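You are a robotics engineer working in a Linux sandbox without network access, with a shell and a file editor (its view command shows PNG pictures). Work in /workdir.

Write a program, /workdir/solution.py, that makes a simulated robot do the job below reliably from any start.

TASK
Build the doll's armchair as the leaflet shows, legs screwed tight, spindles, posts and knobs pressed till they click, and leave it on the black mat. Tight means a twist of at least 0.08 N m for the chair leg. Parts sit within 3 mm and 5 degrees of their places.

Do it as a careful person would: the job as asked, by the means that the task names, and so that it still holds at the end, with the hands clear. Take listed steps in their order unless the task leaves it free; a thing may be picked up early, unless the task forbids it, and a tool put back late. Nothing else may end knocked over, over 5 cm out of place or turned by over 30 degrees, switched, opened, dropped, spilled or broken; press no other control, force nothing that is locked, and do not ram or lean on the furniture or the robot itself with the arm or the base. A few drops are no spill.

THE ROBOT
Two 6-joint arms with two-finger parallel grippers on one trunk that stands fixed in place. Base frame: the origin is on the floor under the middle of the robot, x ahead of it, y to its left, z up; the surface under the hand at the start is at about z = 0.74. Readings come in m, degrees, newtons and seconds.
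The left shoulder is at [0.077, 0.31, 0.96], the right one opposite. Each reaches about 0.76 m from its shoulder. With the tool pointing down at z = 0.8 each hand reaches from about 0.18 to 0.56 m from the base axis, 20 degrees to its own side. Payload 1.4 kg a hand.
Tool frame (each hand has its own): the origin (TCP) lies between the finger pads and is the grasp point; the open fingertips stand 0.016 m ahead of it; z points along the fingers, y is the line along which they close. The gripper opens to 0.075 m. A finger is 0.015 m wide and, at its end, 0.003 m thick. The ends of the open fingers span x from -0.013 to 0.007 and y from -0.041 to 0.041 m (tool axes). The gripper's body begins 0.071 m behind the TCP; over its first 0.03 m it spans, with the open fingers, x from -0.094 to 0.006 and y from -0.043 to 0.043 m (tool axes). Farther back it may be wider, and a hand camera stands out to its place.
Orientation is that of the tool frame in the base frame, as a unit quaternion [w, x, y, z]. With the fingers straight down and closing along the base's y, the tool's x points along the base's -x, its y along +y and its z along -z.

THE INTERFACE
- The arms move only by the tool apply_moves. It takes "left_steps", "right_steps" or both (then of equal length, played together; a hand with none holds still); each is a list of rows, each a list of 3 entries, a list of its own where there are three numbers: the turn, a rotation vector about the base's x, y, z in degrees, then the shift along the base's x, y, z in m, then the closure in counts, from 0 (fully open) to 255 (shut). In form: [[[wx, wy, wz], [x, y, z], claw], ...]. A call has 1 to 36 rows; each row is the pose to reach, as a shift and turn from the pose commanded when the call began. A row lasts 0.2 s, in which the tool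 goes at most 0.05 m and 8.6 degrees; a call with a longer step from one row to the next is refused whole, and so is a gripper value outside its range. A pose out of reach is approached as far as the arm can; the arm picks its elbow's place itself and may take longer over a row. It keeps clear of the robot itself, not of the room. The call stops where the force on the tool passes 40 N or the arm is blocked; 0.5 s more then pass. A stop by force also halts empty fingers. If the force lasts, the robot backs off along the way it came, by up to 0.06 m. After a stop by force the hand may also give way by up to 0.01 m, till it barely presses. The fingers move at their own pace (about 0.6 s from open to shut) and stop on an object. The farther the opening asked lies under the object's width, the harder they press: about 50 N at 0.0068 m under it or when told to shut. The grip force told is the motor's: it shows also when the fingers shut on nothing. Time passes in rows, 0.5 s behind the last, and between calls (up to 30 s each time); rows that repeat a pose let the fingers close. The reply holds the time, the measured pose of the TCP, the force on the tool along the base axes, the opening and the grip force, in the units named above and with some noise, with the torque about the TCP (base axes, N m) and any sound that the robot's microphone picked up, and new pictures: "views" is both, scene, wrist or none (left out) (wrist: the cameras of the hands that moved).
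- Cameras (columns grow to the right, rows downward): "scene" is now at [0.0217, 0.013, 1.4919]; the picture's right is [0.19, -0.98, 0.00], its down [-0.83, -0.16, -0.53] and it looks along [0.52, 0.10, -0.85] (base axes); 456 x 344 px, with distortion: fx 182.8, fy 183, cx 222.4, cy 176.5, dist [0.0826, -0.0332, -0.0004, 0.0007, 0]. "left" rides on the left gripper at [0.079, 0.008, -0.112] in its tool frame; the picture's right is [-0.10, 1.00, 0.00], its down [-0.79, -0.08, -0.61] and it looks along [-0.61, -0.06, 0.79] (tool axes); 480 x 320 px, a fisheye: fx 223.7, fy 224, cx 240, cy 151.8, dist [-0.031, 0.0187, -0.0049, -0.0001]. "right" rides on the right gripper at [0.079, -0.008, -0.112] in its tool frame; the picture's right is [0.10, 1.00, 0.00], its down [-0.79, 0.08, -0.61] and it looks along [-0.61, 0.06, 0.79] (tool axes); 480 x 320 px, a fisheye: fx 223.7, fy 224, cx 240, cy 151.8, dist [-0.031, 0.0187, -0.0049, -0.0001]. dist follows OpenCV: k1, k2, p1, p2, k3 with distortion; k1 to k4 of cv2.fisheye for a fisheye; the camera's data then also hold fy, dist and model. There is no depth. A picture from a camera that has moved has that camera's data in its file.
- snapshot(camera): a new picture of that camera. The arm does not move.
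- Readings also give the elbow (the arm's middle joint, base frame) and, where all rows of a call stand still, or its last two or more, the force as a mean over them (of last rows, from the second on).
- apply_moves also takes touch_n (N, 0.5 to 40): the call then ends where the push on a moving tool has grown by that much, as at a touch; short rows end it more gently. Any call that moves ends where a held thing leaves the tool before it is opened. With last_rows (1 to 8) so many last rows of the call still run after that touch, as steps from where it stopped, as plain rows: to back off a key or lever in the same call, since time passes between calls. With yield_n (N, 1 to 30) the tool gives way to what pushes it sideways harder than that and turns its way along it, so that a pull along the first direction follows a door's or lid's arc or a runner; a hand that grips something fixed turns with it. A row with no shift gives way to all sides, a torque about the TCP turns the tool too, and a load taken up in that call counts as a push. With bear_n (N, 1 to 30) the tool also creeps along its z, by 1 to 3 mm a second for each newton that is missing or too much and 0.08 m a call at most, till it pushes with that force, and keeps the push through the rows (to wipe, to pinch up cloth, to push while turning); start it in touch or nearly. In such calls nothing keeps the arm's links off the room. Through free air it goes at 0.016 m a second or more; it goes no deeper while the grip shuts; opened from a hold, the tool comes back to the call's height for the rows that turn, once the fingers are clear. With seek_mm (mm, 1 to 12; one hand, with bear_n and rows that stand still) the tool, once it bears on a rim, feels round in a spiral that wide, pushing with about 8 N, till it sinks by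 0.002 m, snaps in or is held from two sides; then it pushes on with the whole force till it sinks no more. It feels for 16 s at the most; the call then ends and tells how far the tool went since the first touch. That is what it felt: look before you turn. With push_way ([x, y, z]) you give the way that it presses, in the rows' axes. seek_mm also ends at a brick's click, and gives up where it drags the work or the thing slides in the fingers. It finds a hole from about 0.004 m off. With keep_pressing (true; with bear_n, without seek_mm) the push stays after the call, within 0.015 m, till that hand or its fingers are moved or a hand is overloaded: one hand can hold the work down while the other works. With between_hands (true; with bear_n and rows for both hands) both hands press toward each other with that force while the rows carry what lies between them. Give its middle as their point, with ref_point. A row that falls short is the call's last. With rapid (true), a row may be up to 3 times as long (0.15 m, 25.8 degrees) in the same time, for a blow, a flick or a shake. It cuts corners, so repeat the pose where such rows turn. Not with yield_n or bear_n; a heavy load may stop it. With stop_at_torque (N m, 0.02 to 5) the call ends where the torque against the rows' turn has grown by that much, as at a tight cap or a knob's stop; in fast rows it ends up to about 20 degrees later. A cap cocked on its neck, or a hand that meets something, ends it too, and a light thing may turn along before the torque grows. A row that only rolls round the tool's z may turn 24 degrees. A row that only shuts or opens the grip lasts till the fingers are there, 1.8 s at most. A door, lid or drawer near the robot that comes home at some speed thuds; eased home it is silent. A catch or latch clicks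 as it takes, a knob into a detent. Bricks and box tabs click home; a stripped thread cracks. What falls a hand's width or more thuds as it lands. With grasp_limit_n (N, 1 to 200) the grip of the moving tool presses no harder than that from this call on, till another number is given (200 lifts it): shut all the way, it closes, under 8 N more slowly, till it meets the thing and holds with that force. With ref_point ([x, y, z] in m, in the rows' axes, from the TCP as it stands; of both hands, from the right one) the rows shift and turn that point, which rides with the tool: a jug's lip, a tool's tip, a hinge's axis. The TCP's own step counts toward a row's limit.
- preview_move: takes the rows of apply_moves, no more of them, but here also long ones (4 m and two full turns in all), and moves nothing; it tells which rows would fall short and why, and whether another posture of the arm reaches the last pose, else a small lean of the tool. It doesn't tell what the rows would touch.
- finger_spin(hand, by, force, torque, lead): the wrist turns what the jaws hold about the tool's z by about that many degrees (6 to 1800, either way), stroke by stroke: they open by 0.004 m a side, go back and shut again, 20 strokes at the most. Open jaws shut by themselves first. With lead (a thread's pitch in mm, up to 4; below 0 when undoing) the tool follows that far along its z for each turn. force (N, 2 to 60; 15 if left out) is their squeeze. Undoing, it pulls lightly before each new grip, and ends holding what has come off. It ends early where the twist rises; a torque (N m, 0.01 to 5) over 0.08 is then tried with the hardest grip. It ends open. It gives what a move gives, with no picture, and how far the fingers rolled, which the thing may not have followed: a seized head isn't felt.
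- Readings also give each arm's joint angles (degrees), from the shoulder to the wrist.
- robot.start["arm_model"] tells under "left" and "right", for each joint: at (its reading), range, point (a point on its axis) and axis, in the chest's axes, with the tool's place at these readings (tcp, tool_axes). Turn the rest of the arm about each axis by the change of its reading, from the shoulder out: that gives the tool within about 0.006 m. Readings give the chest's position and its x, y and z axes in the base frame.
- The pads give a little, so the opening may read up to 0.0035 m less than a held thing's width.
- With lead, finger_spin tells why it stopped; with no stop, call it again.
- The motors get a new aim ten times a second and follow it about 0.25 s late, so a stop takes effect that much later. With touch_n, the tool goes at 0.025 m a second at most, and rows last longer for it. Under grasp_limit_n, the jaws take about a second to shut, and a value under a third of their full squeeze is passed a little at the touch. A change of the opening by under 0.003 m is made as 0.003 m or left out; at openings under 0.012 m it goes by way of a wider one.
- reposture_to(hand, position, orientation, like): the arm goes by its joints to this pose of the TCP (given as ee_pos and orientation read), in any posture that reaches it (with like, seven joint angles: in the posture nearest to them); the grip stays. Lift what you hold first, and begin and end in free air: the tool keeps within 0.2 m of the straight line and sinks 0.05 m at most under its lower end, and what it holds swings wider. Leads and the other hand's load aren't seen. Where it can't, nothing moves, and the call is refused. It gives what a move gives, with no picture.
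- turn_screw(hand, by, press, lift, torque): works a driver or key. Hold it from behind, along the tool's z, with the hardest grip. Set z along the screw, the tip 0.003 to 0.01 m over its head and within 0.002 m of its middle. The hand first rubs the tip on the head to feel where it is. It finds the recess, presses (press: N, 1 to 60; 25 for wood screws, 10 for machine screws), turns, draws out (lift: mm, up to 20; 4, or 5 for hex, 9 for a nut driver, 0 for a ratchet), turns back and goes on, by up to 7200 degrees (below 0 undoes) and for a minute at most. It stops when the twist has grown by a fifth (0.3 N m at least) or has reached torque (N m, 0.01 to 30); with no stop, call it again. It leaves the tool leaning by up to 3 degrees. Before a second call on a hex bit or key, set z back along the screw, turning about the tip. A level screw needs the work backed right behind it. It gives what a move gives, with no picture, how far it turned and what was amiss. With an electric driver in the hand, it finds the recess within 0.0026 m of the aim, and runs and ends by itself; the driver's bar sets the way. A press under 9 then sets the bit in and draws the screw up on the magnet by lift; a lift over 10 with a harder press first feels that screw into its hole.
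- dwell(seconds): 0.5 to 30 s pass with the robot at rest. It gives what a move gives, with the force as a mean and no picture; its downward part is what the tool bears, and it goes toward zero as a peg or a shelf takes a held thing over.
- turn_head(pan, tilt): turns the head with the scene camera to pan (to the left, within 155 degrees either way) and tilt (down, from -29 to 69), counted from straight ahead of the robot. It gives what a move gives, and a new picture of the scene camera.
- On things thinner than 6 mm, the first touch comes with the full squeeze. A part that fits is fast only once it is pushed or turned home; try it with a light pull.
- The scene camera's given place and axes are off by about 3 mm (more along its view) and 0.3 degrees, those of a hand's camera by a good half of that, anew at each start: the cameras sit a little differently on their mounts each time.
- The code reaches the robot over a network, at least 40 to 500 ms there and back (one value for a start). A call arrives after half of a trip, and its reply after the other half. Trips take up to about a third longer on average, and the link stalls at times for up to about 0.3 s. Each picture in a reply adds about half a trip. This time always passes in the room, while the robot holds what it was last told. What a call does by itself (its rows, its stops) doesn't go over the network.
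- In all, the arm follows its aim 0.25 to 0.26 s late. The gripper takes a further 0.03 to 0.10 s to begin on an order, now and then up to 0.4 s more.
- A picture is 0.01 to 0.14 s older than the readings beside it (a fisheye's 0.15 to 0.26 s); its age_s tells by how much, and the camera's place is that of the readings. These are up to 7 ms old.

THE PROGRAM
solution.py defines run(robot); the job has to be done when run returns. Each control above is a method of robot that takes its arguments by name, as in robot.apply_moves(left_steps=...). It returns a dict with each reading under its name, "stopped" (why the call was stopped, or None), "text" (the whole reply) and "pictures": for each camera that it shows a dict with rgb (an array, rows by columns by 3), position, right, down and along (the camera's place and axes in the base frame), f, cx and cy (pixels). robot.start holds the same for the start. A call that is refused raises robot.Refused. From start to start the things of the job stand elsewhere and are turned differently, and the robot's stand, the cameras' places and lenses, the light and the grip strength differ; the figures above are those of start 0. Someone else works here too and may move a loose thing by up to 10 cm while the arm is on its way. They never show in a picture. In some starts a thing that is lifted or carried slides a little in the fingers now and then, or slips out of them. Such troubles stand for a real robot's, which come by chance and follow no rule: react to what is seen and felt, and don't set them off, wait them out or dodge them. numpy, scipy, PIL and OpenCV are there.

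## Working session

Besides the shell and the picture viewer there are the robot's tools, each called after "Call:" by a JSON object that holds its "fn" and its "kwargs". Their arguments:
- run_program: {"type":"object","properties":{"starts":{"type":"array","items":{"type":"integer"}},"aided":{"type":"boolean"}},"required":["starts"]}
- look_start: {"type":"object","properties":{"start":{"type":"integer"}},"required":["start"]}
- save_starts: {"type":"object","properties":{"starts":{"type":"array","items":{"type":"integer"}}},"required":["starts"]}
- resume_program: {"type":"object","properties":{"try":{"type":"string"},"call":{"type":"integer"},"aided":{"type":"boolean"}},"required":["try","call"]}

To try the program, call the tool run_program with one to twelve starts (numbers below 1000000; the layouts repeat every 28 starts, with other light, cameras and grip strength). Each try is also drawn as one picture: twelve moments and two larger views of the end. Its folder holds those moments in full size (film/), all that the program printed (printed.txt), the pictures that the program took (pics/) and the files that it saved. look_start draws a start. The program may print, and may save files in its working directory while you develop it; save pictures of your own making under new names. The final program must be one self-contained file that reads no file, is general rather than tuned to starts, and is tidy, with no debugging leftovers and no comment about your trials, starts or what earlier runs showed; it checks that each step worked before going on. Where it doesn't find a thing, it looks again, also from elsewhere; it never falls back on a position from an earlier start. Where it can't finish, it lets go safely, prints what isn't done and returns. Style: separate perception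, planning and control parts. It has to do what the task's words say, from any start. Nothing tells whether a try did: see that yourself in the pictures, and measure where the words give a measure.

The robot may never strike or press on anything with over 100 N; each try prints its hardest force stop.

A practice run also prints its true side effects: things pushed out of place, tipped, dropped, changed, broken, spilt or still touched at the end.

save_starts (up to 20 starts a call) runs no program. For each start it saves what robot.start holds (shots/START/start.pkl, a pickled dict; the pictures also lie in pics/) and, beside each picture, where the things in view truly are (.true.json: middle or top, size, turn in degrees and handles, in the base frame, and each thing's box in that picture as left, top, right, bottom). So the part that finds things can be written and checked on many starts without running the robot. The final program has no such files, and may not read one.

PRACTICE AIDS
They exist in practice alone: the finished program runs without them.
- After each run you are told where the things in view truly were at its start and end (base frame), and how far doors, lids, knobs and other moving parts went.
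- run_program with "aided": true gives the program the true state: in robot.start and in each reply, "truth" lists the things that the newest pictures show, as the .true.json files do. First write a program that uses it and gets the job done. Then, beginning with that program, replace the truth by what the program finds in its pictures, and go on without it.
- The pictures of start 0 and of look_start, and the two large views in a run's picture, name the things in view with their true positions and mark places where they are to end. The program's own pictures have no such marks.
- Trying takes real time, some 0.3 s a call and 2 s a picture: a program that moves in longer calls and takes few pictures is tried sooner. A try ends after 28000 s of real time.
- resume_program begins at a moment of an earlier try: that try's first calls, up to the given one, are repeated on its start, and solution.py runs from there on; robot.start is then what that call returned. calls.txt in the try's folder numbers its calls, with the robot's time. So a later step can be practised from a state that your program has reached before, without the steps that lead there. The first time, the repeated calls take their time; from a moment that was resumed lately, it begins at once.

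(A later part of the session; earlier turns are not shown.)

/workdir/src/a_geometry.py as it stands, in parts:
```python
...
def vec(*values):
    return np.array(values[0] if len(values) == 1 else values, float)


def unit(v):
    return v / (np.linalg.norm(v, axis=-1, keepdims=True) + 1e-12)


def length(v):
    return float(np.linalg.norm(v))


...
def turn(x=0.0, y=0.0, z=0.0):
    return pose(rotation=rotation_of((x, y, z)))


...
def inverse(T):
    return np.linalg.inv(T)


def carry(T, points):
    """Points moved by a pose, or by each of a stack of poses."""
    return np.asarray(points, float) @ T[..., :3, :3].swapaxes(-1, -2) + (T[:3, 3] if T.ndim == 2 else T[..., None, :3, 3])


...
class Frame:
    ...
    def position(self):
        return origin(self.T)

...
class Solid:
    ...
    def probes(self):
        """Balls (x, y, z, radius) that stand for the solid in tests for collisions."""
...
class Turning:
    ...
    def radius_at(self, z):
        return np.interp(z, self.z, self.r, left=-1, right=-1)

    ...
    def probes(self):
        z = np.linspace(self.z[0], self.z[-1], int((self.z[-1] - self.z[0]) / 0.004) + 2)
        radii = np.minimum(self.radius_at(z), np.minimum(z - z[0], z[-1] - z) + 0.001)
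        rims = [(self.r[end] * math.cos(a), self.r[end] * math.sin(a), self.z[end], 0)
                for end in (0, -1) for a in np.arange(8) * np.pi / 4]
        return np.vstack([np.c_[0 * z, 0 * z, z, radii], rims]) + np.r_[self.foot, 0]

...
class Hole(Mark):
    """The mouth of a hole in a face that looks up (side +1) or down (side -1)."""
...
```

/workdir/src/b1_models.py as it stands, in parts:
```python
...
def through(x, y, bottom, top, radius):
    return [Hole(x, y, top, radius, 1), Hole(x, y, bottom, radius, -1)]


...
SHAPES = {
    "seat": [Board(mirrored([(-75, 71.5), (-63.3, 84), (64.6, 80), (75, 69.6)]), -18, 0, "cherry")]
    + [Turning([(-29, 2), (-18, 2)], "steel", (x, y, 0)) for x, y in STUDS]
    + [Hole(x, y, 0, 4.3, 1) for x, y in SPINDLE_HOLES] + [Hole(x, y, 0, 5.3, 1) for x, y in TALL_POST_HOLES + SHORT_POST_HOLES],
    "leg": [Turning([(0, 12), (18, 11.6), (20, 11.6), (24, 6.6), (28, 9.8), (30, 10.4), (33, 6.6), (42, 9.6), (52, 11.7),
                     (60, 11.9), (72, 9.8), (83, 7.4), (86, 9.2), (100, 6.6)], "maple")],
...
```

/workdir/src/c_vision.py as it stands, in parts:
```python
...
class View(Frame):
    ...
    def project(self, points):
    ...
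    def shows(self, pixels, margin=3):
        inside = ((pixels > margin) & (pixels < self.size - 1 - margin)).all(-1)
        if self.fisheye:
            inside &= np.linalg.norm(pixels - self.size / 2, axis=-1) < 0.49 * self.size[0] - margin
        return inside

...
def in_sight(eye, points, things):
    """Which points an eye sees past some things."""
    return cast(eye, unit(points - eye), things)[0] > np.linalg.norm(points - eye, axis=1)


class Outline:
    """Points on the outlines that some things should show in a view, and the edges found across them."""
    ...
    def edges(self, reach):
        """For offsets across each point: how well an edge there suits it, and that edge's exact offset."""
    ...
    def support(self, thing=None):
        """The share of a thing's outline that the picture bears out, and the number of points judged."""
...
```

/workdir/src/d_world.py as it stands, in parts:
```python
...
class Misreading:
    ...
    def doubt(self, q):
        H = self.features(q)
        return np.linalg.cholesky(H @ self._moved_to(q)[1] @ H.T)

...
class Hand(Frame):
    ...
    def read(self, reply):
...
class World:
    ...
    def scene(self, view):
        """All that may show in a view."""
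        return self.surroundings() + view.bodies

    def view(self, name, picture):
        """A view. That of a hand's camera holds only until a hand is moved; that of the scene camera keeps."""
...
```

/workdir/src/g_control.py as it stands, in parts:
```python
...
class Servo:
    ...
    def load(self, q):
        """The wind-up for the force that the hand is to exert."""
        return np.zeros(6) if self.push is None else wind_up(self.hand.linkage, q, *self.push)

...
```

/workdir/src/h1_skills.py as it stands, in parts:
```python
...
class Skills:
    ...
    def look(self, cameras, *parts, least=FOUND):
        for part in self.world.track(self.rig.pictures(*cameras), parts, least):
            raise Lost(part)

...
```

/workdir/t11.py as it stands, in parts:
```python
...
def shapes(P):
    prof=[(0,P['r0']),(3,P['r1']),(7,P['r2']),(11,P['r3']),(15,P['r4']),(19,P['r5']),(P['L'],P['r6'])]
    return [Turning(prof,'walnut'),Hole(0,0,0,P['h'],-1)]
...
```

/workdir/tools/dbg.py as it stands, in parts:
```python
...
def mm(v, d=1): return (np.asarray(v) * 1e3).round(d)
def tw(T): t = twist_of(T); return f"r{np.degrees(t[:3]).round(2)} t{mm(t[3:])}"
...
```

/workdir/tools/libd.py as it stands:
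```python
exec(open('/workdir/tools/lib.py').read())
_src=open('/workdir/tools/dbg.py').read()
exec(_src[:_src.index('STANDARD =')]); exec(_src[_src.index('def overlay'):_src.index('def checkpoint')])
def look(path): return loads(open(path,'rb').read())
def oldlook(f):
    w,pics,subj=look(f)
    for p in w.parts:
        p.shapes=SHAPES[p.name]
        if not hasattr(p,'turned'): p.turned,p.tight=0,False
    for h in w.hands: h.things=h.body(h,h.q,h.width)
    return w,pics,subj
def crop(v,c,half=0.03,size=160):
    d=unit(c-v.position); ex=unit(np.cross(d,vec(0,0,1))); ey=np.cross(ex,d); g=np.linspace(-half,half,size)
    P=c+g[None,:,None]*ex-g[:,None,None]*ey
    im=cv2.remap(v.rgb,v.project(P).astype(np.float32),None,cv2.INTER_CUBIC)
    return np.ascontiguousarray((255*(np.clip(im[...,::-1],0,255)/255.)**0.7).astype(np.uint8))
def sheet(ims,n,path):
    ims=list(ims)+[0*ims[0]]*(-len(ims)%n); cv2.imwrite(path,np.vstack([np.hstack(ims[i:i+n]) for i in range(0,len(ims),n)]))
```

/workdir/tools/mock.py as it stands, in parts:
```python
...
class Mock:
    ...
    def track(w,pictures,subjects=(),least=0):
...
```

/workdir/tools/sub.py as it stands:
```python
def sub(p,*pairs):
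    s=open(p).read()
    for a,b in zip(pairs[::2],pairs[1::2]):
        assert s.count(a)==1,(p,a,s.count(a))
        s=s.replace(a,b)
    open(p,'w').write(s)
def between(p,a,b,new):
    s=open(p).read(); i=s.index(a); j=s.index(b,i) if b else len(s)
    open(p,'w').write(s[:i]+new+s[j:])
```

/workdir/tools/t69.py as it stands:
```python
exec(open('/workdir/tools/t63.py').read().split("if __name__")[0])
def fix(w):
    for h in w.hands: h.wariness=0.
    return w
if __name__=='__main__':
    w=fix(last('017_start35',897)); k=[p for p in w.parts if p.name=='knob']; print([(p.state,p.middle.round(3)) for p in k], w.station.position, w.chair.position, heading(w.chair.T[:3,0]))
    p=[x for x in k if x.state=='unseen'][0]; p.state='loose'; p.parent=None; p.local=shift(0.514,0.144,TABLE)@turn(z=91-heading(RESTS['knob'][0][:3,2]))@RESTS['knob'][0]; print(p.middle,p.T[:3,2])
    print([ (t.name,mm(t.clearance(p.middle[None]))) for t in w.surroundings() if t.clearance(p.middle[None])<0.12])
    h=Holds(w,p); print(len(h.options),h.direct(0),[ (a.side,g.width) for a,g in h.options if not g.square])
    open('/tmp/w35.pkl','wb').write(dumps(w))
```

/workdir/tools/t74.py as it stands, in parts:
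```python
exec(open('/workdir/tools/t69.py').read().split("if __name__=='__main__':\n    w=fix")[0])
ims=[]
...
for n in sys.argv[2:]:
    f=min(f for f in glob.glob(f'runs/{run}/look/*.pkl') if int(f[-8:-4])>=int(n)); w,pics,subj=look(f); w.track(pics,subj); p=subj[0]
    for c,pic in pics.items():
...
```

View /tmp/s.png

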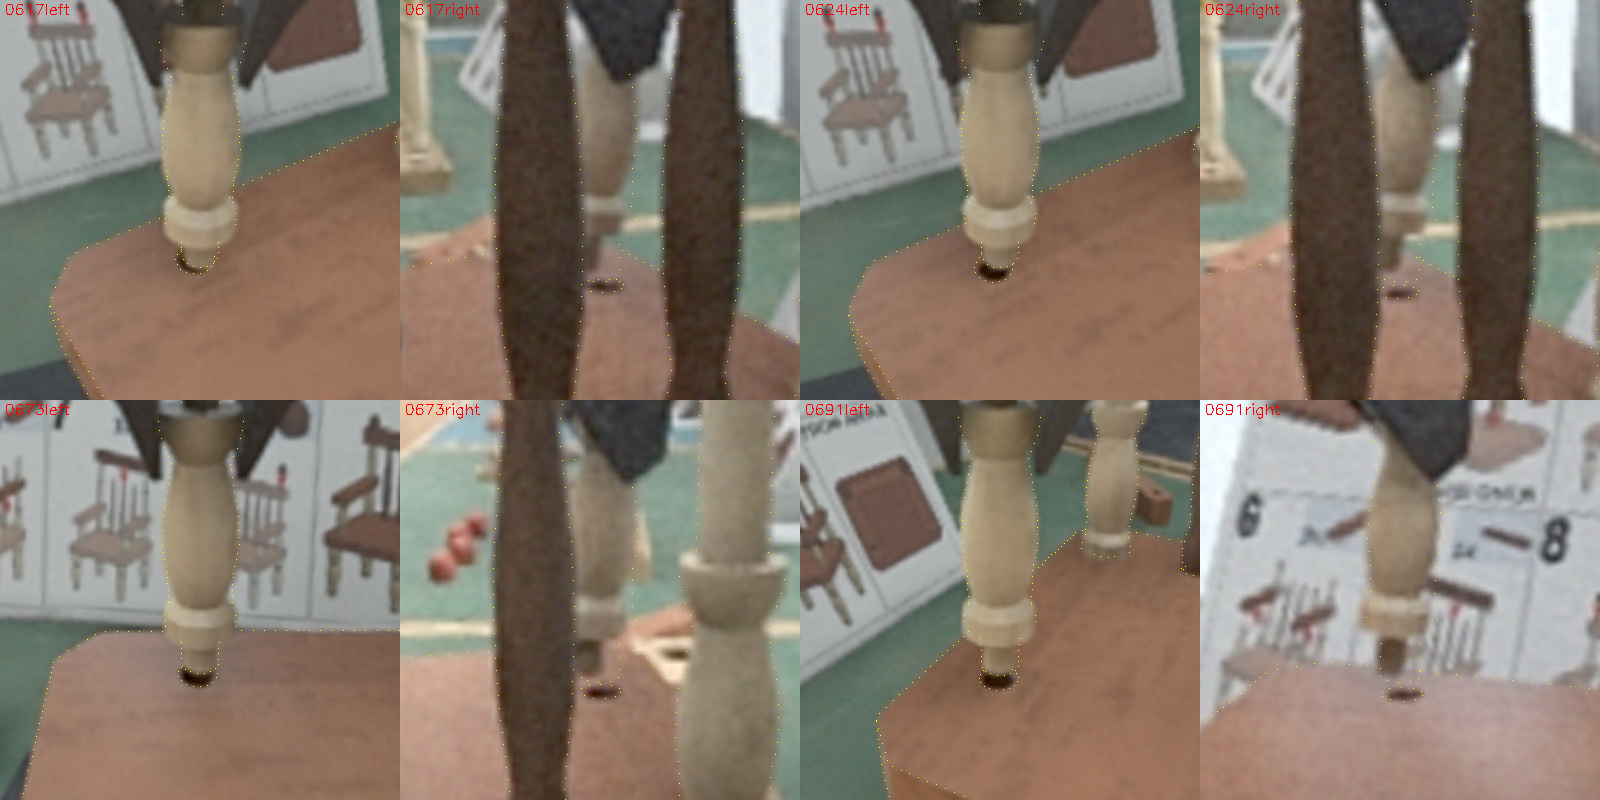

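```bash
cd /workdir && export OMP_NUM_THREADS=1 && sed -n '/^class Outline/,/^def fit(/p' src/c_vision.py; grep -n '"short post":' -A1 src/b1_models.py | head -3
```

```text
class Outline:
    """Points on the outlines that some things should show in a view, and the edges found across them."""

    STEP = 0.5

    def __init__(self, view, things, scene, pitch=4.0):
        self.view, self.things = view, things
        points, tangents, owners, creased = [np.zeros((0, 3))], [np.zeros((0, 3))], [np.zeros(0, int)], [np.zeros(0, bool)]
        for index, thing in enumerate(things):
            T = thing.T
            eye = carry(inverse(T), view.position)
            for shape in thing.shapes:
                for p, t in shape.outline(eye, pitch / view.focal[0]):
                    points.append(carry(T, p))
                    tangents.append(t @ T[:3, :3].T)
                    owners.append(np.full(len(p), index))
                    creased.append(np.full(len(p), isinstance(shape, Board)))
        on = view.shows(view.project(np.concatenate(points)))
        points, tangents, owners, creased = (np.concatenate(values)[on] for values in (points, tangents, owners, creased))
        pixels = view.project(points)
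        along = unit(view.project(points + 1e-4 * tangents) - pixels)
        normals = along[:, ::-1] * (1, -1)
        depth = np.linalg.norm(points - view.position, axis=1)
        sides = [cast(view.position, view.rays(pixels + side * normals), scene) for side in (-2.0, 2.0)]
        slack = 0.004 + 0.03 * depth
        near, far = np.minimum(sides[0][0], sides[1][0]), np.maximum(sides[0][0], sides[1][0])
        contrast = (sides[1][1] - sides[0][1])[:, :2]
        seam = ~creased & (far < depth + slack) & (contrast == 0).all(1)
        on = (near > depth - 3 * slack) & (far > depth - slack) & ~seam
        self.points, self.owners, self.pixels = points[on], owners[on], pixels[on]
        self.along, self.normals = along[on], normals[on]
        self.contrast = contrast[on]

    def jacobian(self, frames):
        """How far each point moves across its edge, in pixels, for a twist of each frame."""
        moved = [self.view.project(self.points + 1e-5 * axis) - self.pixels for axis in np.eye(3)]
        gradient = np.stack([(m * self.normals).sum(1) for m in moved], 1) / 1e-5
        blocks = []
        for frame in frames:
            T = frame.T
            moves = vec([frame in thing.lineage() for thing in self.things])[self.owners] - (frame in self.view.lineage())
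            block = np.c_[np.cross(self.points - origin(T), gradient) @ T[:3, :3], gradient @ T[:3, :3]]
            blocks.append(block * moves[:, None])
        return blocks

    def edges(self, reach):
        """For offsets across each point: how well an edge there suits it, and that edge's exact offset."""
        offsets = np.arange(-reach - 2, reach + 2 + self.STEP, self.STEP)
        if not len(self.pixels):
            return np.zeros((0, len(offsets) - 8)), np.zeros((0, len(offsets) - 8))
        line = self.pixels[:, None] + offsets[:, None] * self.normals[:, None]
        strips = [self.view.colours(line + k * self.along[:, None]) for k in (-1.2, 0, 1.2)]
        profile = np.mean(strips, 0)
        brightness = (profile[:, 8:] + profile[:, :-8]).mean(-1) / 2
        slope = np.linalg.norm(profile[:, 2:] - profile[:, :-2], axis=-1)
        before, here, after = slope[:, 2:-4], slope[:, 3:-3], slope[:, 4:-2]
        peak = (here > before) & (here >= after)
        exact = offsets[4:-4] + self.STEP * np.where(peak, (after - before) / (2 * (2 * here - before - after) + 1e-6), 0)
        askew = np.linalg.norm(strips[2] - strips[0], axis=-1)[:, 4:-4] / 2.4
        strength = np.maximum(here - 0.7 * askew - 1.5, 0) / (2.5 + 0.04 * brightness)
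        hue = tint(profile)[..., :2]
        misfit = np.linalg.norm(hue[:, 8:] - hue[:, :-8] - self.contrast[:, None], axis=-1)
        allowed = 0.1 + 0.4 * np.linalg.norm(self.contrast, axis=-1, keepdims=True) + 0.1 * ~self.contrast.any(-1, keepdims=True)
        suits = np.nan_to_num(0.1 + 0.9 * np.exp(-0.5 * (misfit / allowed) ** 2), nan=0.6)
        return peak * self.view.shows(line[:, 4:-4], 1) * suits * strength ** 2 / (1 + strength ** 2), exact

    def support(self, thing=None):
        """The share of a thing's outline that the picture bears out, and the number of points judged."""
        on = np.ones(len(self.points), bool) if thing is None else self.owners == self.things.index(thing)
        if not on.any():
            return 0.0, 0
        merit, exact = self.edges(2)
        return float(np.minimum(2 * merit * (np.abs(exact) < 1.0), 1).max(1)[on].mean()), int(on.sum())


def share_found(outlines, things):
    """The share of these things' outlines that some pictures bear out."""
    shares, counts = vec([outline.support(thing) for outline in outlines for thing in things]).T
    return shares @ counts / (counts.sum() + 2)


def best_offsets(J, mean, merit, exact, reach, trials):
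    """The unknowns x, with prior N(mean, I), for which the offsets J x meet the most edges."""
    rows = np.arange(len(J))
    starts = [np.zeros(len(mean))]
    width = 1.5
    if trials:
        width = max(1.5, reach / 7)
        field = gaussian_filter1d(maximum_filter1d(merit, int(2 * width) | 1, axis=1), 2 * width, axis=1)
        guesses = mean + np.random.default_rng(0).standard_normal((trials, len(mean))) * 1.2
        some = rows[::1 + len(rows) // 500]
        cells = np.clip((guesses @ J[some].T + reach) / Outline.STEP + 0.5, 0, field.shape[1] - 1).astype(int)
        starts += list(guesses[np.argsort(-field[some, cells].sum(1))[:7]])
    order = np.argsort(-merit, axis=1)[:, :6]
    merit, exact = merit[rows[:, None], order], exact[rows[:, None], order]
    results = []
    for x in starts:
        for sigma in np.geomspace(width * 1.3, 0.55, 9 if trials else 5):
            weight = merit * np.exp(-0.5 * ((exact - (J @ x)[:, None]) / sigma) ** 2)
            score = np.log1p(weight.sum(1) / 0.15).sum()
            weight /= weight.sum(1, keepdims=True) + 0.15
            noise = max(EDGE_NOISE, sigma) ** 2
            information = J.T @ (J * weight.sum(1)[:, None]) / noise
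            x = np.linalg.solve(information + np.eye(len(x)), J.T @ (weight * exact).sum(1) / noise + mean)
        results.append((0.3 * score - 0.5 * length(x - mean) ** 2, x, information))
    return max(results, key=lambda result: result[0])[1:]


def fit(frames, sightings, rounds=3):
43:    "short post": [Turning(POST_FOOT + [(66.01, 4), (82, 4)], "maple")],
44-    "arm": [Board(mirrored([(-63.7, 8), (-56, 15), (56.5, 12.6), (63.7, 7)]), 0, 14, "cherry")]
--
```

```bash
cd /workdir && export OMP_NUM_THREADS=1 && grep -n "POST_FOOT =" -A2 src/b1_models.py | cut -c1-200; cat > tools/t75.py <<'EOF'
exec(open('/workdir/tools/t69.py').read().split("if __name__=='__main__':\n    w=fix")[0])
run=sys.argv[1]; ims=[]
for n in sys.argv[2:]:
    f=min(f for f in glob.glob(f'runs/{run}/look/*.pkl') if int(f[-8:-4])>=int(n)); w,pics,subj=look(f); p=subj[0]; print(f,'prior sd',(np.sqrt(np.diag(p.doubt@p.doubt.T))*([57.3]*3+[1e3]*3)).round(1)); w.track(pics,subj)
    views=[w.view(c,x) for c,x in pics.items()]; b=p.local; print(' grip-local',tw(b),'dist',[round(length(v.position-p.position),3) for v in views])
    for a in (-6,-4,-2,0,2,4,6):
        p.local=turn(y=a)@b; print('  ',a,mm(carry(inverse(b)@p.local,p.pins)),*['%.2f/%d'%Outline(v,[p],w.scene(v),1.5).support() for v in views])
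    p.local=b
    for v in views:
        o=Outline(v,[p],w.scene(v),2.0); m,e=o.edges(4); c=v.project(p.position[None]+(0,0,0.03))[0]; S=7; x0,y0=(c-(28,45)).astype(int)
        im=cv2.resize(np.ascontiguousarray((255*(v.rgb[max(y0,0):y0+90,x0:x0+56,::-1]/255.)**0.7).astype(np.uint8)),None,fx=S,fy=S,interpolation=cv2.INTER_CUBIC); im=cv2.copyMakeBorder(im,0,630-im.shape[0],0,392-im.shape[1],0)
        for u,nrm,mm_,ee in zip(o.pixels,o.normals,m,e):
            P=lambda q:tuple(np.round((q-(x0,max(y0,0))+.5)*S-.5).astype(int)); cv2.circle(im,P(u),1,(0,255,255),-1); i=mm_.argmax()
            if mm_[i]>0.15: cv2.circle(im,P(u+ee[i]*nrm),1+int(mm_[i]>0.5),(0,0,255),-1)
        ims.append(np.ascontiguousarray(im[::-1,::-1]))
sheet(ims,4,'/tmp/s.png')
EOF
python3 tools/t75.py 017_start47 624 691
```

```text
32:POST_FOOT = [(0, 5), (12, 5), (12.01, 9), (16, 9), (18, 8), (28, 8), (36, 9.1), (44, 8.6), (56, 6.4), (62, 8.5), (66, 9)]
33-
34-SHAPES = {
runs/017_start47/look/0624.pkl prior sd [0.7 2.1 1.9 2.9 0.9 1.6]
 grip-local r[  -0.33 -152.08   -1.88] t[32.  -1.5 60. ] dist [0.177, 0.276]
   -6 [[7.1 0.  0.3]] 0.60/229 0.12/61
   -4 [[4.7 0.  0.2]] 0.62/229 0.18/67
   -2 [[2.4 0.  0. ]] 0.65/227 0.27/66
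   0 [[-0. -0.  0.]] 0.75/230 0.33/55
   2 [[-2.4 -0.   0. ]] 0.67/232 0.32/51
   4 [[-4.7 -0.   0.2]] 0.63/238 0.28/48
   6 [[-7.1 -0.   0.4]] 0.59/240 0.09/46
runs/017_start47/look/0691.pkl prior sd [0.7 2.1 3.3 2.9 0.9 1.6]
 grip-local r[  -0.15 -137.43   -0.81] t[42.2 -0.7 51. ] dist [0.166, 0.281]
   -6 [[6.9 0.  0.7]] 0.63/242 0.35/103
   -4 [[4.6 0.  0.4]] 0.68/244 0.36/103
   -2 [[2.3 0.  0.2]] 0.70/248 0.38/103
   0 [[ 0.  0. -0.]] 0.72/248 0.62/104
   2 [[-2.3 -0.  -0.1]] 0.67/252 0.57/103
   4 [[-4.6 -0.  -0.1]] 0.68/252 0.25/104
   6 [[-6.9 -0.   0. ]] 0.64/256 0.19/105
```

View /tmp/s.png

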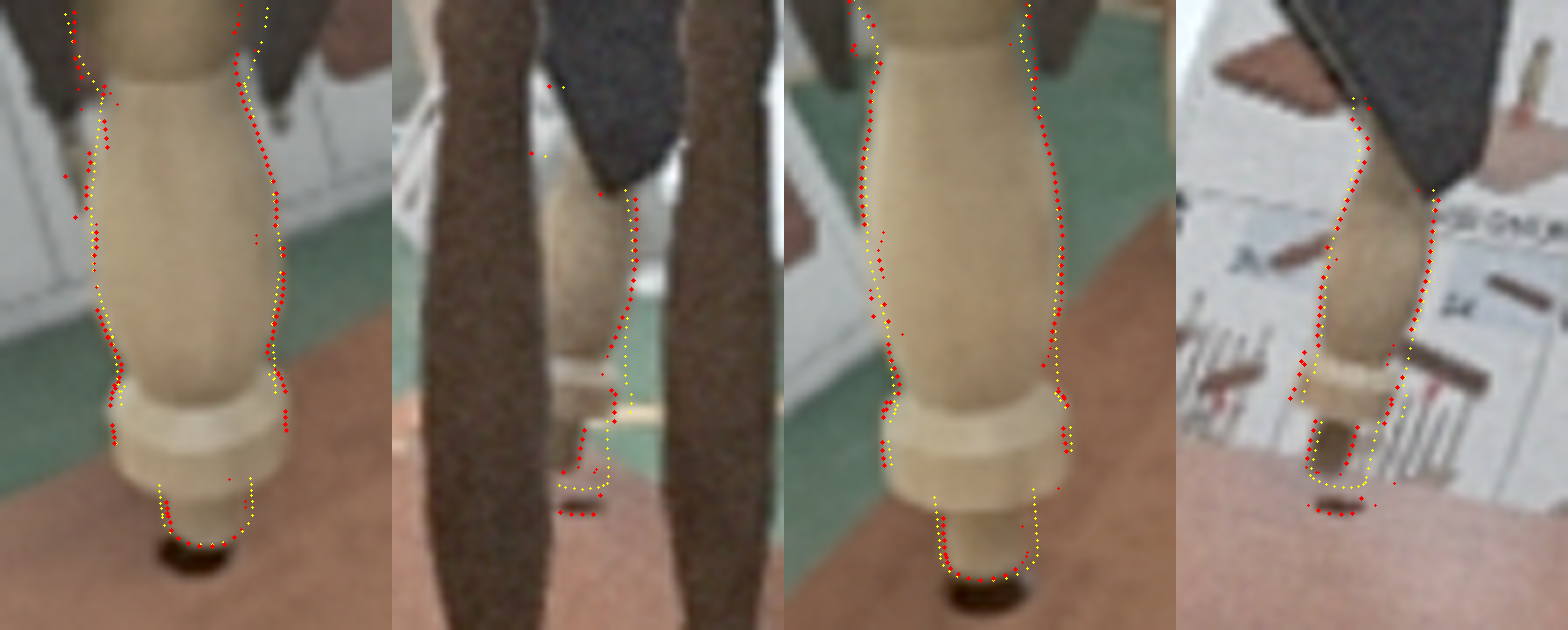

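```bash
cd /workdir && export OMP_NUM_THREADS=1 && sed -n '/^SHAPES = {/,/^SYMMETRY/p' src/b1_models.py | cut -c1-200; cat > tools/t76.py <<'EOF'
exec(open('/workdir/tools/libd.py').read())
import re
# rectified, averaged side views of held turned parts
names=sys.argv[1:]; acc={n:[] for n in names}
for d in sorted(glob.glob('runs/017_*')):
    txt=open(d+'/printed.txt',errors='ignore').read()
    for name in names:
        ns=[int(x) for x in re.findall(r'\[(\d+) [^\]]*\] look \S+ \S+ \|[^\n]*\| '+name+r' 0\.[789][^\n]*\| seat',txt)]
        for n in sorted(set(ns))[::2][:4]:
            w,pics,subj=look(f'{d}/look/{n:04d}.pkl'); p=subj[0]
            if p.state!='held': continue
            w.track(pics,subj)
            for c,pic in pics.items():
                if c==p.parent.side: continue
                v=w.view(c,pic); e=carry(inverse(p.T),v.position); el=math.degrees(math.atan2(e[2]-0.02,length(e[:2])))
                ex=unit(vec(-e[1],e[0],0)); zs=np.arange(0.075 if name!='knob' else 0.03,-0.008,-0.0002); xs=np.arange(-0.016,0.016,0.0002)
                P=carry(p.T,(xs[None,:,None]*ex+zs[:,None,None]*vec(0,0,1)).reshape(-1,3)).reshape(len(zs),len(xs),3)
                im=cv2.remap(v.rgb,v.project(P).astype(np.float32),None,cv2.INTER_CUBIC)
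                acc[name].append((length(e),el,np.ascontiguousarray((255*(np.clip(im[...,::-1],0,255)/255.)**0.7).astype(np.uint8)),d[9:],n))
pickle.dump(acc,open('/tmp/acc.pkl','wb'))
for n in names: print(n,[(round(a[0],2),round(a[1])) for a in sorted(acc[n],key=lambda a:a[1])])
EOF
python3 tools/t76.py "short post" "tall post" spindle; tail -qn1 /tmp/m{0,1,2,3,4,5,6,7}.txt | cut -c1-120
```

```text
SHAPES = {
    "seat": [Board(mirrored([(-75, 71.5), (-63.3, 84), (64.6, 80), (75, 69.6)]), -18, 0, "cherry")]
    + [Turning([(-29, 2), (-18, 2)], "steel", (x, y, 0)) for x, y in STUDS]
    + [Hole(x, y, 0, 4.3, 1) for x, y in SPINDLE_HOLES] + [Hole(x, y, 0, 5.3, 1) for x, y in TALL_POST_HOLES + SHORT_POST_HOLES],
    "leg": [Turning([(0, 12), (18, 11.6), (20, 11.6), (24, 6.6), (28, 9.8), (30, 10.4), (33, 6.6), (42, 9.6), (52, 11.7),
                     (60, 11.9), (72, 9.8), (83, 7.4), (86, 9.2), (100, 6.6)], "maple")],
    "spindle": [Turning([(0, 4), (12, 4.9), (22, 5.9), (28, 4.5), (45, 6.1), (60, 6.6), (72, 6.1), (90, 4.3), (97, 5.4),
                         (104, 4.5), (125, 3.8), (143, 3.3), (156, 2.8)], "walnut")],
    "tall post": [Turning(POST_FOOT + [(66.01, 6), (146, 6), (146.01, 4), (184, 4)], "maple")],
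    "short post": [Turning(POST_FOOT + [(66.01, 4), (82, 4)], "maple")],
    "arm": [Board(mirrored([(-63.7, 8), (-56, 15), (56.5, 12.6), (63.7, 7)]), 0, 14, "cherry")]
    + through(-39.5, 0, 0, 14, 4.4) + through(48.5, 0, 0, 14, 6.4),
    "crest": [Board(mirrored([(-10, 76.3), (-6.3, 80), (6.3, 80), (10, 76.3)]), 0, 26, "cherry")]
    + through(0, 64, 0, 26, 4.4) + through(0, -64, 0, 26, 4.4) + [Inlay(x, 18, 86, 6) for x in (-10, 10)],
    "knob": [Turning([(0, 8), (3, 9.1), (7, 9.5), (11, 9.3), (15, 8.3), (19, 5.9), (24, 1.8)], "walnut"), Hole(0, 0, 0, 4.5, -1)],
}

# The least turn about its z that leaves a part as it was; zero for a turned part.
SYMMETRY = {name: 0 if isinstance(shapes[0], Turning) else 180 if name == "crest" else 360 for name, shapes in SHAPES.items()}
short post [(0.27, 10), (0.28, 15), (0.28, 16), (0.28, 31), (0.27, 31), (0.23, 32)]
tall post [(0.21, 8), (0.21, 8), (0.21, 9), (0.21, 9), (0.21, 9), (0.21, 10), (0.21, 10), (0.21, 10), (0.21, 10), (0.22, 10), (0.21, 10), (0.27, 11), (0.27, 12), (0.22, 14), (0.28, 15), (0.22, 15), (0.28, 16), (0.28, 16), (0.28, 16), (0.28, 31)]
spindle [(0.21, 8), (0.21, 8), (0.21, 9), (0.21, 10), (0.22, 11), (0.28, 11), (0.27, 11), (0.28, 11), (0.27, 11), (0.27, 12), (0.27, 12), (0.27, 12), (0.27, 12), (0.28, 12), (0.27, 12), (0.27, 12), (0.28, 12), (0.27, 12), (0.27, 13), (0.27, 13), (0.27, 13), (0.27, 13), (0.27, 13), (0.22, 14), (0.28, 15), (0.28, 15), (0.28, 15), (0.28, 16), (0.27, 28), (0.27, 28)]
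   mount knob cpu 5 robot 97
start 1: robot 1180s calls 555 pics 165 cpu 88 takes 20 true mounted 16 yaw -75 [-0.011 -0.023]
   get_ready cpu 2 robot 83
start 3: robot 1292s calls 598 pics 167 cpu 231 takes 24 true mounted 16 yaw -30 [-0.011  0.   ]
start 4: robot 1012s calls 499 pics 150 cpu 91 takes 18 true mounted 13 yaw -45 [0.011 0.011]
start 5: robot 1092s calls 517 pics 159 cpu 73 takes 19 true mounted 16 yaw -75 [ 0.011 -0.001]
start 6: robot 912s calls 450 pics 138 cpu 64 takes 15 true mounted 13 yaw -45 [ 0.011 -0.011]
start 7: robot 1230s calls 588 pics 175 cpu 186 takes 23 true mounted 16 yaw -45 [ 0.011 -0.001]
```

```bash
cd /workdir && export OMP_NUM_THREADS=1 && grep -av "^   [a-z]" /tmp/m4.txt /tmp/m6.txt | uniq -c | cut -c1-150; cat > tools/t77.py <<'EOF'
exec(open('/workdir/tools/libd.py').read())
acc=pickle.load(open('/tmp/acc.pkl','rb')); rows=[]
def mark(im,name):
    im=cv2.resize(im,None,fx=1.5,fy=1.5,interpolation=cv2.INTER_CUBIC); sh=SHAPES[name][0]; top=0.075 if name!='knob' else 0.03
    for z in np.arange(0,top,0.001):
        for s in (-1,1): cv2.circle(im,(int(round((s*sh.radius_at(z)+0.016)/0.0002*1.5)),int(round((top-z)/0.0002*1.5))),0,(0,255,255),-1)
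    for z in range(0,int(top*1e3),10): cv2.putText(im,'-%d'%z,(0,int((top-z/1e3)/0.0002*1.5)+4),0,0.4,(0,0,255))
    return im
ims=[]
for name,k in (('tall post',3),('spindle',1),('short post',1)):
    a=[x for x in acc[name] if x[1]<17]; a.sort(key=lambda x:x[0])
    ims+=[mark(np.mean([x[2] for x in a[:12]],0).astype(np.uint8),name)]+[mark(x[2],name) for x in a[:3*k:3]]
sheet(ims,len(ims),'/tmp/s.png')
EOF
python3 tools/t77.py
```

```text
      6 /tmp/m4.txt:Trouble: a straight move is out of the right hand's reach
      1 /tmp/m4.txt:Giving up: a straight move is out of the right hand's reach
      1 /tmp/m4.txt:Not done: 1 x crest, 2 x knob
      1 /tmp/m4.txt:start 4: robot 1012s calls 499 pics 150 cpu 91 takes 18 true mounted 13 yaw -45 [0.011 0.011]
      6 /tmp/m6.txt:Trouble: a straight move is out of the right hand's reach
      1 /tmp/m6.txt:Giving up: a straight move is out of the right hand's reach
      1 /tmp/m6.txt:Not done: 1 x crest, 2 x knob
      1 /tmp/m6.txt:start 6: robot 912s calls 450 pics 138 cpu 64 takes 15 true mounted 13 yaw -45 [ 0.011 -0.011]
```

View /tmp/s.png

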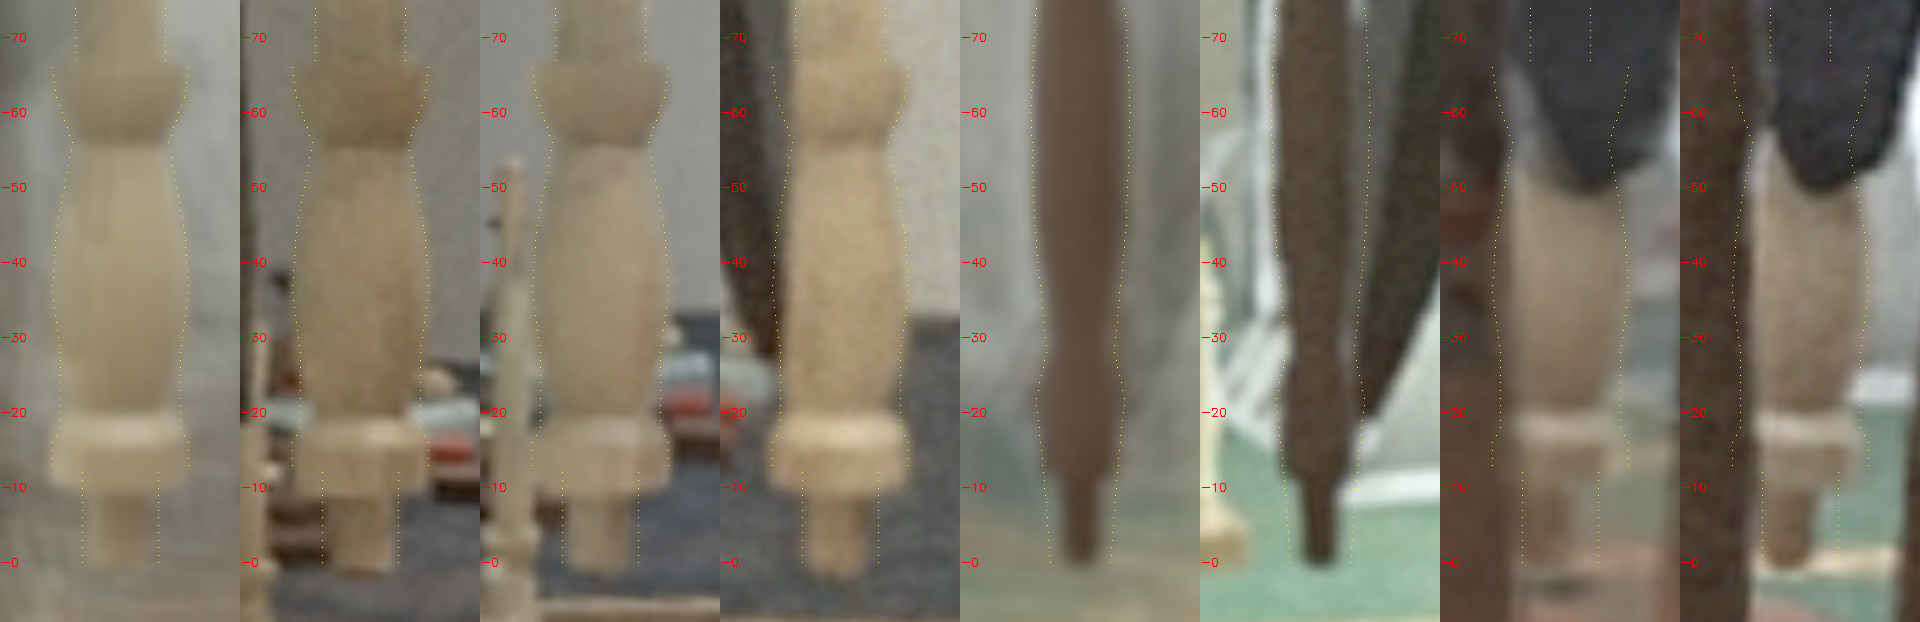

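```bash
cd /workdir && export OMP_NUM_THREADS=1 && sed -n '26,31p' src/b1_models.py | cut -c1-200; cat > tools/t78.py <<'EOF'
exec(open('/workdir/tools/libd.py').read())
import re,collections
acc=collections.defaultdict(list)
def grab(v,P): return cv2.remap(v.rgb,v.project(P).astype(np.float32),None,cv2.INTER_CUBIC).astype(float)
for d in sorted(glob.glob('runs/017_*'))[int(sys.argv[1])::2]:
    txt=open(d+'/printed.txt',errors='ignore').read()
    ns=sorted({int(x) for x in re.findall(r'\[(\d+) [^\]]*\] look \S+ \S+ \|[^\n]*\| (?:spindle|tall post|short post|arm|crest|knob|leg) 0\.[6789][^\n]*\| seat',txt)})
    for n in ns[::2]:
        w,pics,subj=look(f'{d}/look/{n:04d}.pkl')
        if w.track(pics,subj): continue
        for c,pic in pics.items():
            v=w.view(c,pic); scene=w.scene(v)
            for p in w.parts:
                if p.state not in('held','mounted') and p is not w.chair: continue
                for k,h in enumerate(p.shapes):
                    if not isinstance(h,Hole): continue
                    e=carry(inverse(p.T),v.position)-h.centre; el=math.degrees(math.asin(unit(e)@h.normal))
                    ring=carry(p.T,h.centre+0.0005*h.normal+np.array([(0.007*math.cos(a),0.007*math.sin(a),0) for a in range(6)]+[(0,0,0)]))
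                    if el<25 or length(e)>0.24 or not v.shows(v.project(ring)).all() or not in_sight(v.position,ring,[t for t in scene if t is not p]).all(): continue
                    g=np.linspace(-0.01,0.01,101); P=carry(p.T,(h.centre+g[None,:,None]*vec(1,0,0)-g[:,None,None]*vec(0,1,0)).reshape(-1,3)).reshape(101,101,3)
                    im=grab(v,P); acc[p.name,'hole',tuple(mm(h.centre,0))].append(im/np.median(im))
                if isinstance(p.shapes[0],Turning):
                    top=p.shapes[0].probes[:,2].max(); top={'leg':0.1,'spindle':0.156,'tall post':0.184,'short post':0.082,'knob':0.024}[p.name]
                    for z0 in np.arange(0,top,0.04):
                        e=carry(inverse(p.T),v.position)-(0,0,z0+0.02); el=math.degrees(math.asin(unit(e)[2])); ex=unit(vec(-e[1],e[0],0))
                        pts=carry(p.T,[s*0.01*ex+(0,0,z) for s in(-1,0,1) for z in (z0+0.003,min(z0+0.02,top),min(z0+0.04,top))])
                        if abs(el)>15 or length(e)>0.26 or not v.shows(v.project(pts)).all() or in_sight(v.position,pts,[t for t in scene if t is not p]).sum()<(9 if p.name!='knob' else 3): continue
                        zs=np.arange(z0+0.045,z0-0.00499,-0.0002); xs=np.linspace(-0.016,0.016,161)
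                        P=carry(p.T,(xs[None,:,None]*ex+zs[:,None,None]*vec(0,0,1)).reshape(-1,3)).reshape(len(zs),len(xs),3)
                        acc[p.name,'side',round(z0*1e3)].append(grab(v,P))
pickle.dump(dict(acc),open(f'/tmp/acc{sys.argv[1]}.pkl','wb'))
EOF
pkill -f mockall; pkill -f xargs; pkill -f mock.py; (python3 tools/t78.py 0 & python3 tools/t78.py 1; wait); cat > tools/t79.py <<'EOF'
exec(open('/workdir/tools/libd.py').read())
import collections
acc=collections.defaultdict(list)
for i in (0,1):
    for k,v in pickle.load(open(f'/tmp/acc{i}.pkl','rb')).items(): acc[k]+=v
ims=[]
for k in sorted(k for k in acc if k[1]=='hole'):
    m=np.mean(acc[k],0).mean(-1); lo,hi=m[40:61,40:61].min(),np.median(m); dark=(m<(lo+hi)/2); n,lab=cv2.connectedComponents(dark.astype(np.uint8)); dark=lab==lab[np.unravel_index(m[40:61,40:61].argmin(),(21,21))[0]+40,np.unravel_index(m[40:61,40:61].argmin(),(21,21))[1]+40]
    ys,xs=np.nonzero(dark); print(k[0],[float(x) for x in k[2]],len(acc[k]),'r %.2f'%(0.2*math.sqrt(dark.sum()/math.pi)),'off %.2f %.2f'%((xs.mean()-50)*0.2,(50-ys.mean())*0.2),'dark %.2f'%(lo/hi))
ims=[]
for k in sorted(k for k in acc if k[1]=='side'):
    im=np.ascontiguousarray((255*(np.clip(np.mean(acc[k],0)[...,::-1],0,255)/255.)**0.7).astype(np.uint8)); im=cv2.resize(im,None,fx=1.5,fy=1.5,interpolation=cv2.INTER_CUBIC); sh=SHAPES[k[0]][0]; z0=k[2]/1e3
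    top={'leg':0.1,'spindle':0.156,'tall post':0.184,'short post':0.082,'knob':0.024}[k[0]]
    for z in np.arange(max(z0-0.005,0),min(z0+0.045,top+1e-6),0.001):
        for s in (-1,1): cv2.circle(im,(int(round(s*sh.radius_at(z)*7500+120.25)),int(round((z0+0.045-z)*7500))),0,(0,255,255),-1)
    for z in range(k[2],k[2]+45,10): cv2.putText(im,'-%d'%z,(0,int((z0+0.045-z/1e3)*7500)+4),0,0.4,(0,0,255))
    cv2.putText(im,f'{k[0]} {len(acc[k])}',(60,12),0,0.45,(0,0,255)); ims.append(im[:375,:241])
sheet(ims,8,'/tmp/s.png')
EOF
python3 tools/t79.py
```

```text
STUDS = mirrored([(-55.5, 64), (58.5, 64)])
SPINDLE_HOLES = [(53, 30), (53, 0), (53, -30)]
TALL_POST_HOLES = mirrored([(53, 64)])
SHORT_POST_HOLES = mirrored([(-35, 64)])
arm [-40.0, 0.0, 14.0] 15 r 4.19 off 0.05 0.06 dark 0.37
arm [48.0, 0.0, 14.0] 4 r 5.74 off -0.09 -0.11 dark 0.13
crest [0.0, -64.0, 26.0] 6 r 4.31 off -0.04 0.19 dark 0.22
knob [0.0, 0.0, -0.0] 7 r 4.23 off -0.29 0.05 dark 0.05
seat [-35.0, -64.0, 0.0] 54 r 3.69 off -1.13 -0.02 dark 0.20
seat [-35.0, 64.0, 0.0] 30 r 3.76 off -1.29 -0.06 dark 0.23
seat [53.0, -64.0, 0.0] 5 r 4.18 off -0.34 -0.57 dark 0.25
seat [53.0, -30.0, 0.0] 4 r 3.05 off -0.31 -0.29 dark 0.11
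seat [53.0, 0.0, 0.0] 8 r 3.18 off -0.17 -0.71 dark 0.11
seat [53.0, 30.0, 0.0] 4 r 2.90 off -0.30 -0.81 dark 0.16
```

View /tmp/s.png

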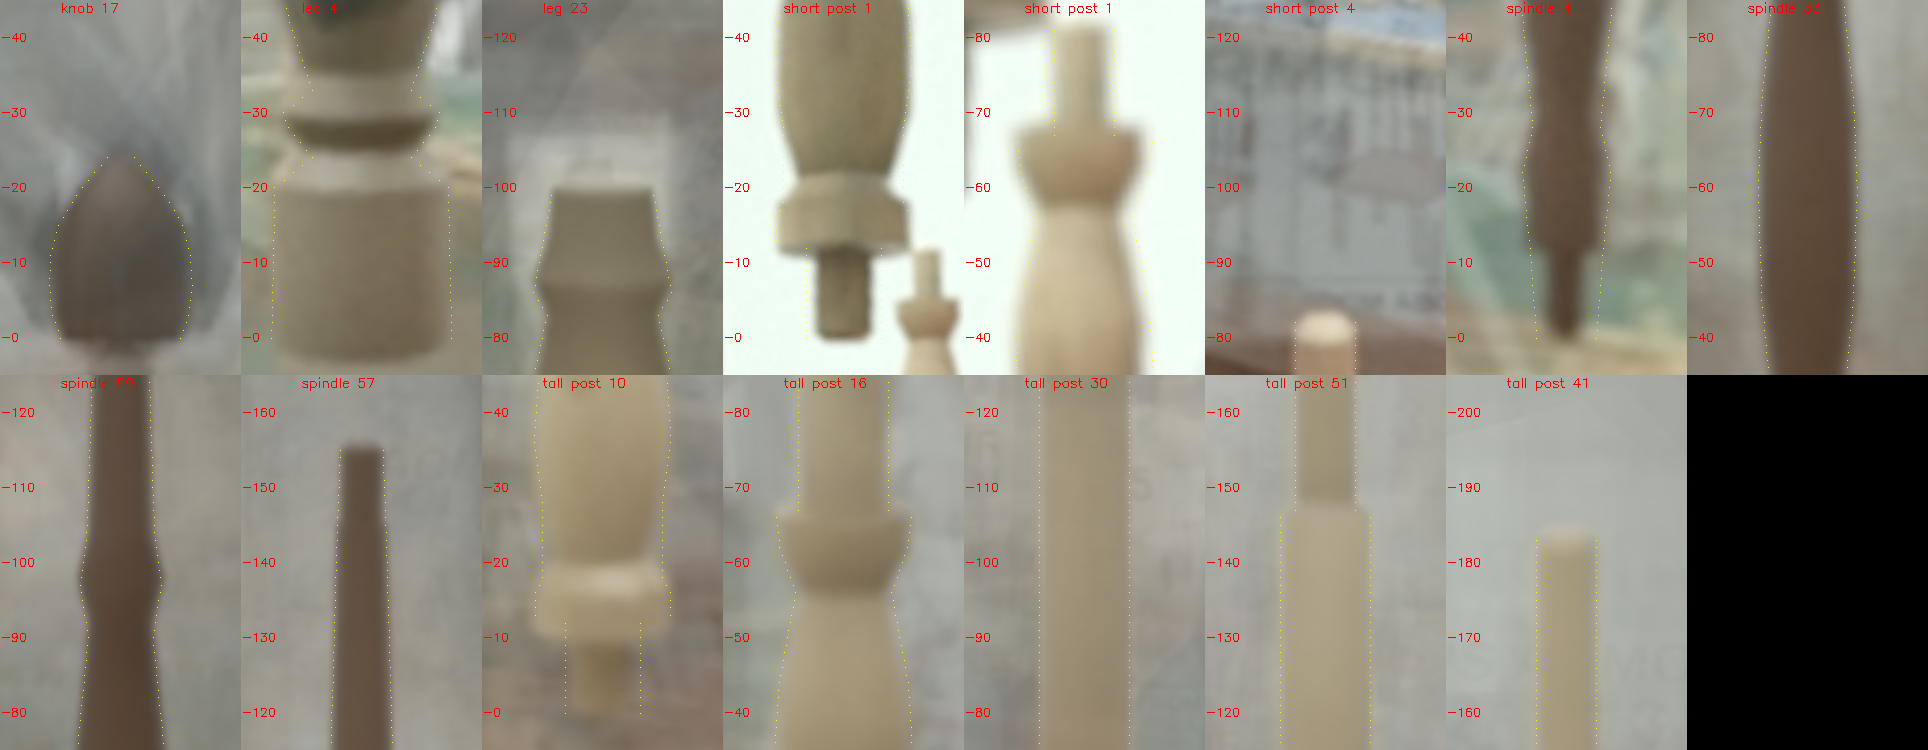

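```bash
cd /workdir && export OMP_NUM_THREADS=1 && cat > /tmp/e1.py <<'EOF'
exec(open('/workdir/tools/sub.py').read())
between('src/b1_models.py','POST_FOOT = ','\n\nSHAPES','POST_FOOT = [(0, 3.7), (12, 3.7), (12.01, 8.9), (18, 8.9), (21.5, 6.3), (28, 8.1), (36, 9), (44, 8.5), (56.5, 6.2), (62, 8.4), (66, 8.8)]')
sub('src/b1_models.py','Hole(x, y, 0, 4.3, 1)','Hole(x, y, 0, 3.1, 1)','Hole(x, y, 0, 5.3, 1)','Hole(x, y, 0, 4.2, 1)',
'''[(0, 12), (18, 11.6), (20, 11.6), (24, 6.6), (28, 9.8), (30, 10.4), (33, 6.6), (42, 9.6), (52, 11.7),
                     (60, 11.9), (72, 9.8), (83, 7.4), (86, 9.2), (100, 6.6)]''','''[(0, 11.8), (20, 11.6), (24.5, 8.2), (29.5, 10.2), (35, 8.2), (44, 10.1), (52, 11.7), (60, 11.9),
                     (72, 9.8), (83, 7.6), (87, 9), (100, 6.7)]''',
'''[(0, 4), (12, 4.9), (22, 5.9), (28, 4.5), (45, 6.1), (60, 6.6), (72, 6.1), (90, 4.3), (97, 5.4),
                         (104, 4.5), (125, 3.8), (143, 3.3), (156, 2.8)]''','''[(0, 2.5), (12, 2.5), (12.01, 4.7), (22, 5.6), (28, 4.3), (45, 5.9), (60, 6.4), (72, 5.9), (90, 4.2),
                         (97, 5.2), (104, 4.3), (125, 3.7), (145, 3.1), (145.01, 2.6), (156, 2.6)]''',
'through(-39.5, 0, 0, 14, 4.4) + through(48.5, 0, 0, 14, 6.4)','through(-39.5, 0, 0, 14, 4.3) + through(48.5, 0, 0, 14, 6.2)')
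EOF
python3 /tmp/e1.py; sed -n '/^POST_FOOT/,/^SHAPES/p' src/b1_models.py | cut -c1-80; (python3 tools/t78.py 0 & python3 tools/t78.py 1; wait); python3 tools/t79.py; python3 tools/t75.py 017_start47 624 691 | tail -18
```

```text
POST_FOOT = [(0, 3.7), (12, 3.7), (12.01, 8.9), (18, 8.9), (21.5, 6.3), (28, 8.1

SHAPES = {
arm [-40.0, 0.0, 14.0] 15 r 4.19 off 0.06 0.07 dark 0.37
arm [48.0, 0.0, 14.0] 4 r 5.74 off -0.10 -0.11 dark 0.14
crest [0.0, -64.0, 26.0] 6 r 4.31 off -0.04 0.19 dark 0.22
knob [0.0, 0.0, -0.0] 7 r 4.23 off -0.29 0.05 dark 0.05
seat [-35.0, -64.0, 0.0] 53 r 3.70 off -0.90 -0.01 dark 0.20
seat [-35.0, 64.0, 0.0] 30 r 3.77 off -1.06 -0.08 dark 0.23
seat [53.0, -64.0, 0.0] 5 r 4.16 off -0.28 -0.26 dark 0.24
seat [53.0, -30.0, 0.0] 5 r 3.13 off -0.15 -0.05 dark 0.14
seat [53.0, 0.0, 0.0] 10 r 3.11 off -0.21 -0.37 dark 0.12
seat [53.0, 30.0, 0.0] 4 r 2.94 off -0.30 -0.40 dark 0.16
runs/017_start47/look/0624.pkl prior sd [0.7 2.1 1.9 2.9 0.9 1.6]
 grip-local r[  -0.26 -150.61   -1.51] t[33.6 -1.2 59.2] dist [0.176, 0.276]
   -6 [[7.1 0.  0.3]] 0.61/206 0.12/71
   -4 [[4.7 0.  0.1]] 0.69/206 0.24/67
   -2 [[2.4 0.  0. ]] 0.73/216 0.29/64
   0 [[0. 0. 0.]] 0.77/222 0.29/53
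   2 [[-2.4 -0.   0. ]] 0.65/230 0.33/48
   4 [[-4.7 -0.   0.2]] 0.59/228 0.11/45
   6 [[-7.1 -0.   0.4]] 0.52/232 0.28/33
runs/017_start47/look/0691.pkl prior sd [0.7 2.1 3.3 2.9 0.9 1.6]
 grip-local r[   0.05 -134.86   -0.23] t[43.6 -0.1 49.4] dist [0.164, 0.281]
   -6 [[6.9 0.  0.8]] 0.53/236 0.34/99
   -4 [[4.6 0.  0.5]] 0.59/242 0.33/99
   -2 [[2.3 0.  0.2]] 0.69/248 0.48/99
   0 [[-0.  0.  0.]] 0.77/246 0.85/99
   2 [[-2.3 -0.  -0.1]] 0.73/250 0.57/99
   4 [[-4.6 -0.  -0.1]] 0.69/252 0.15/100
   6 [[-6.9 -0.  -0.1]] 0.65/256 0.20/101
```

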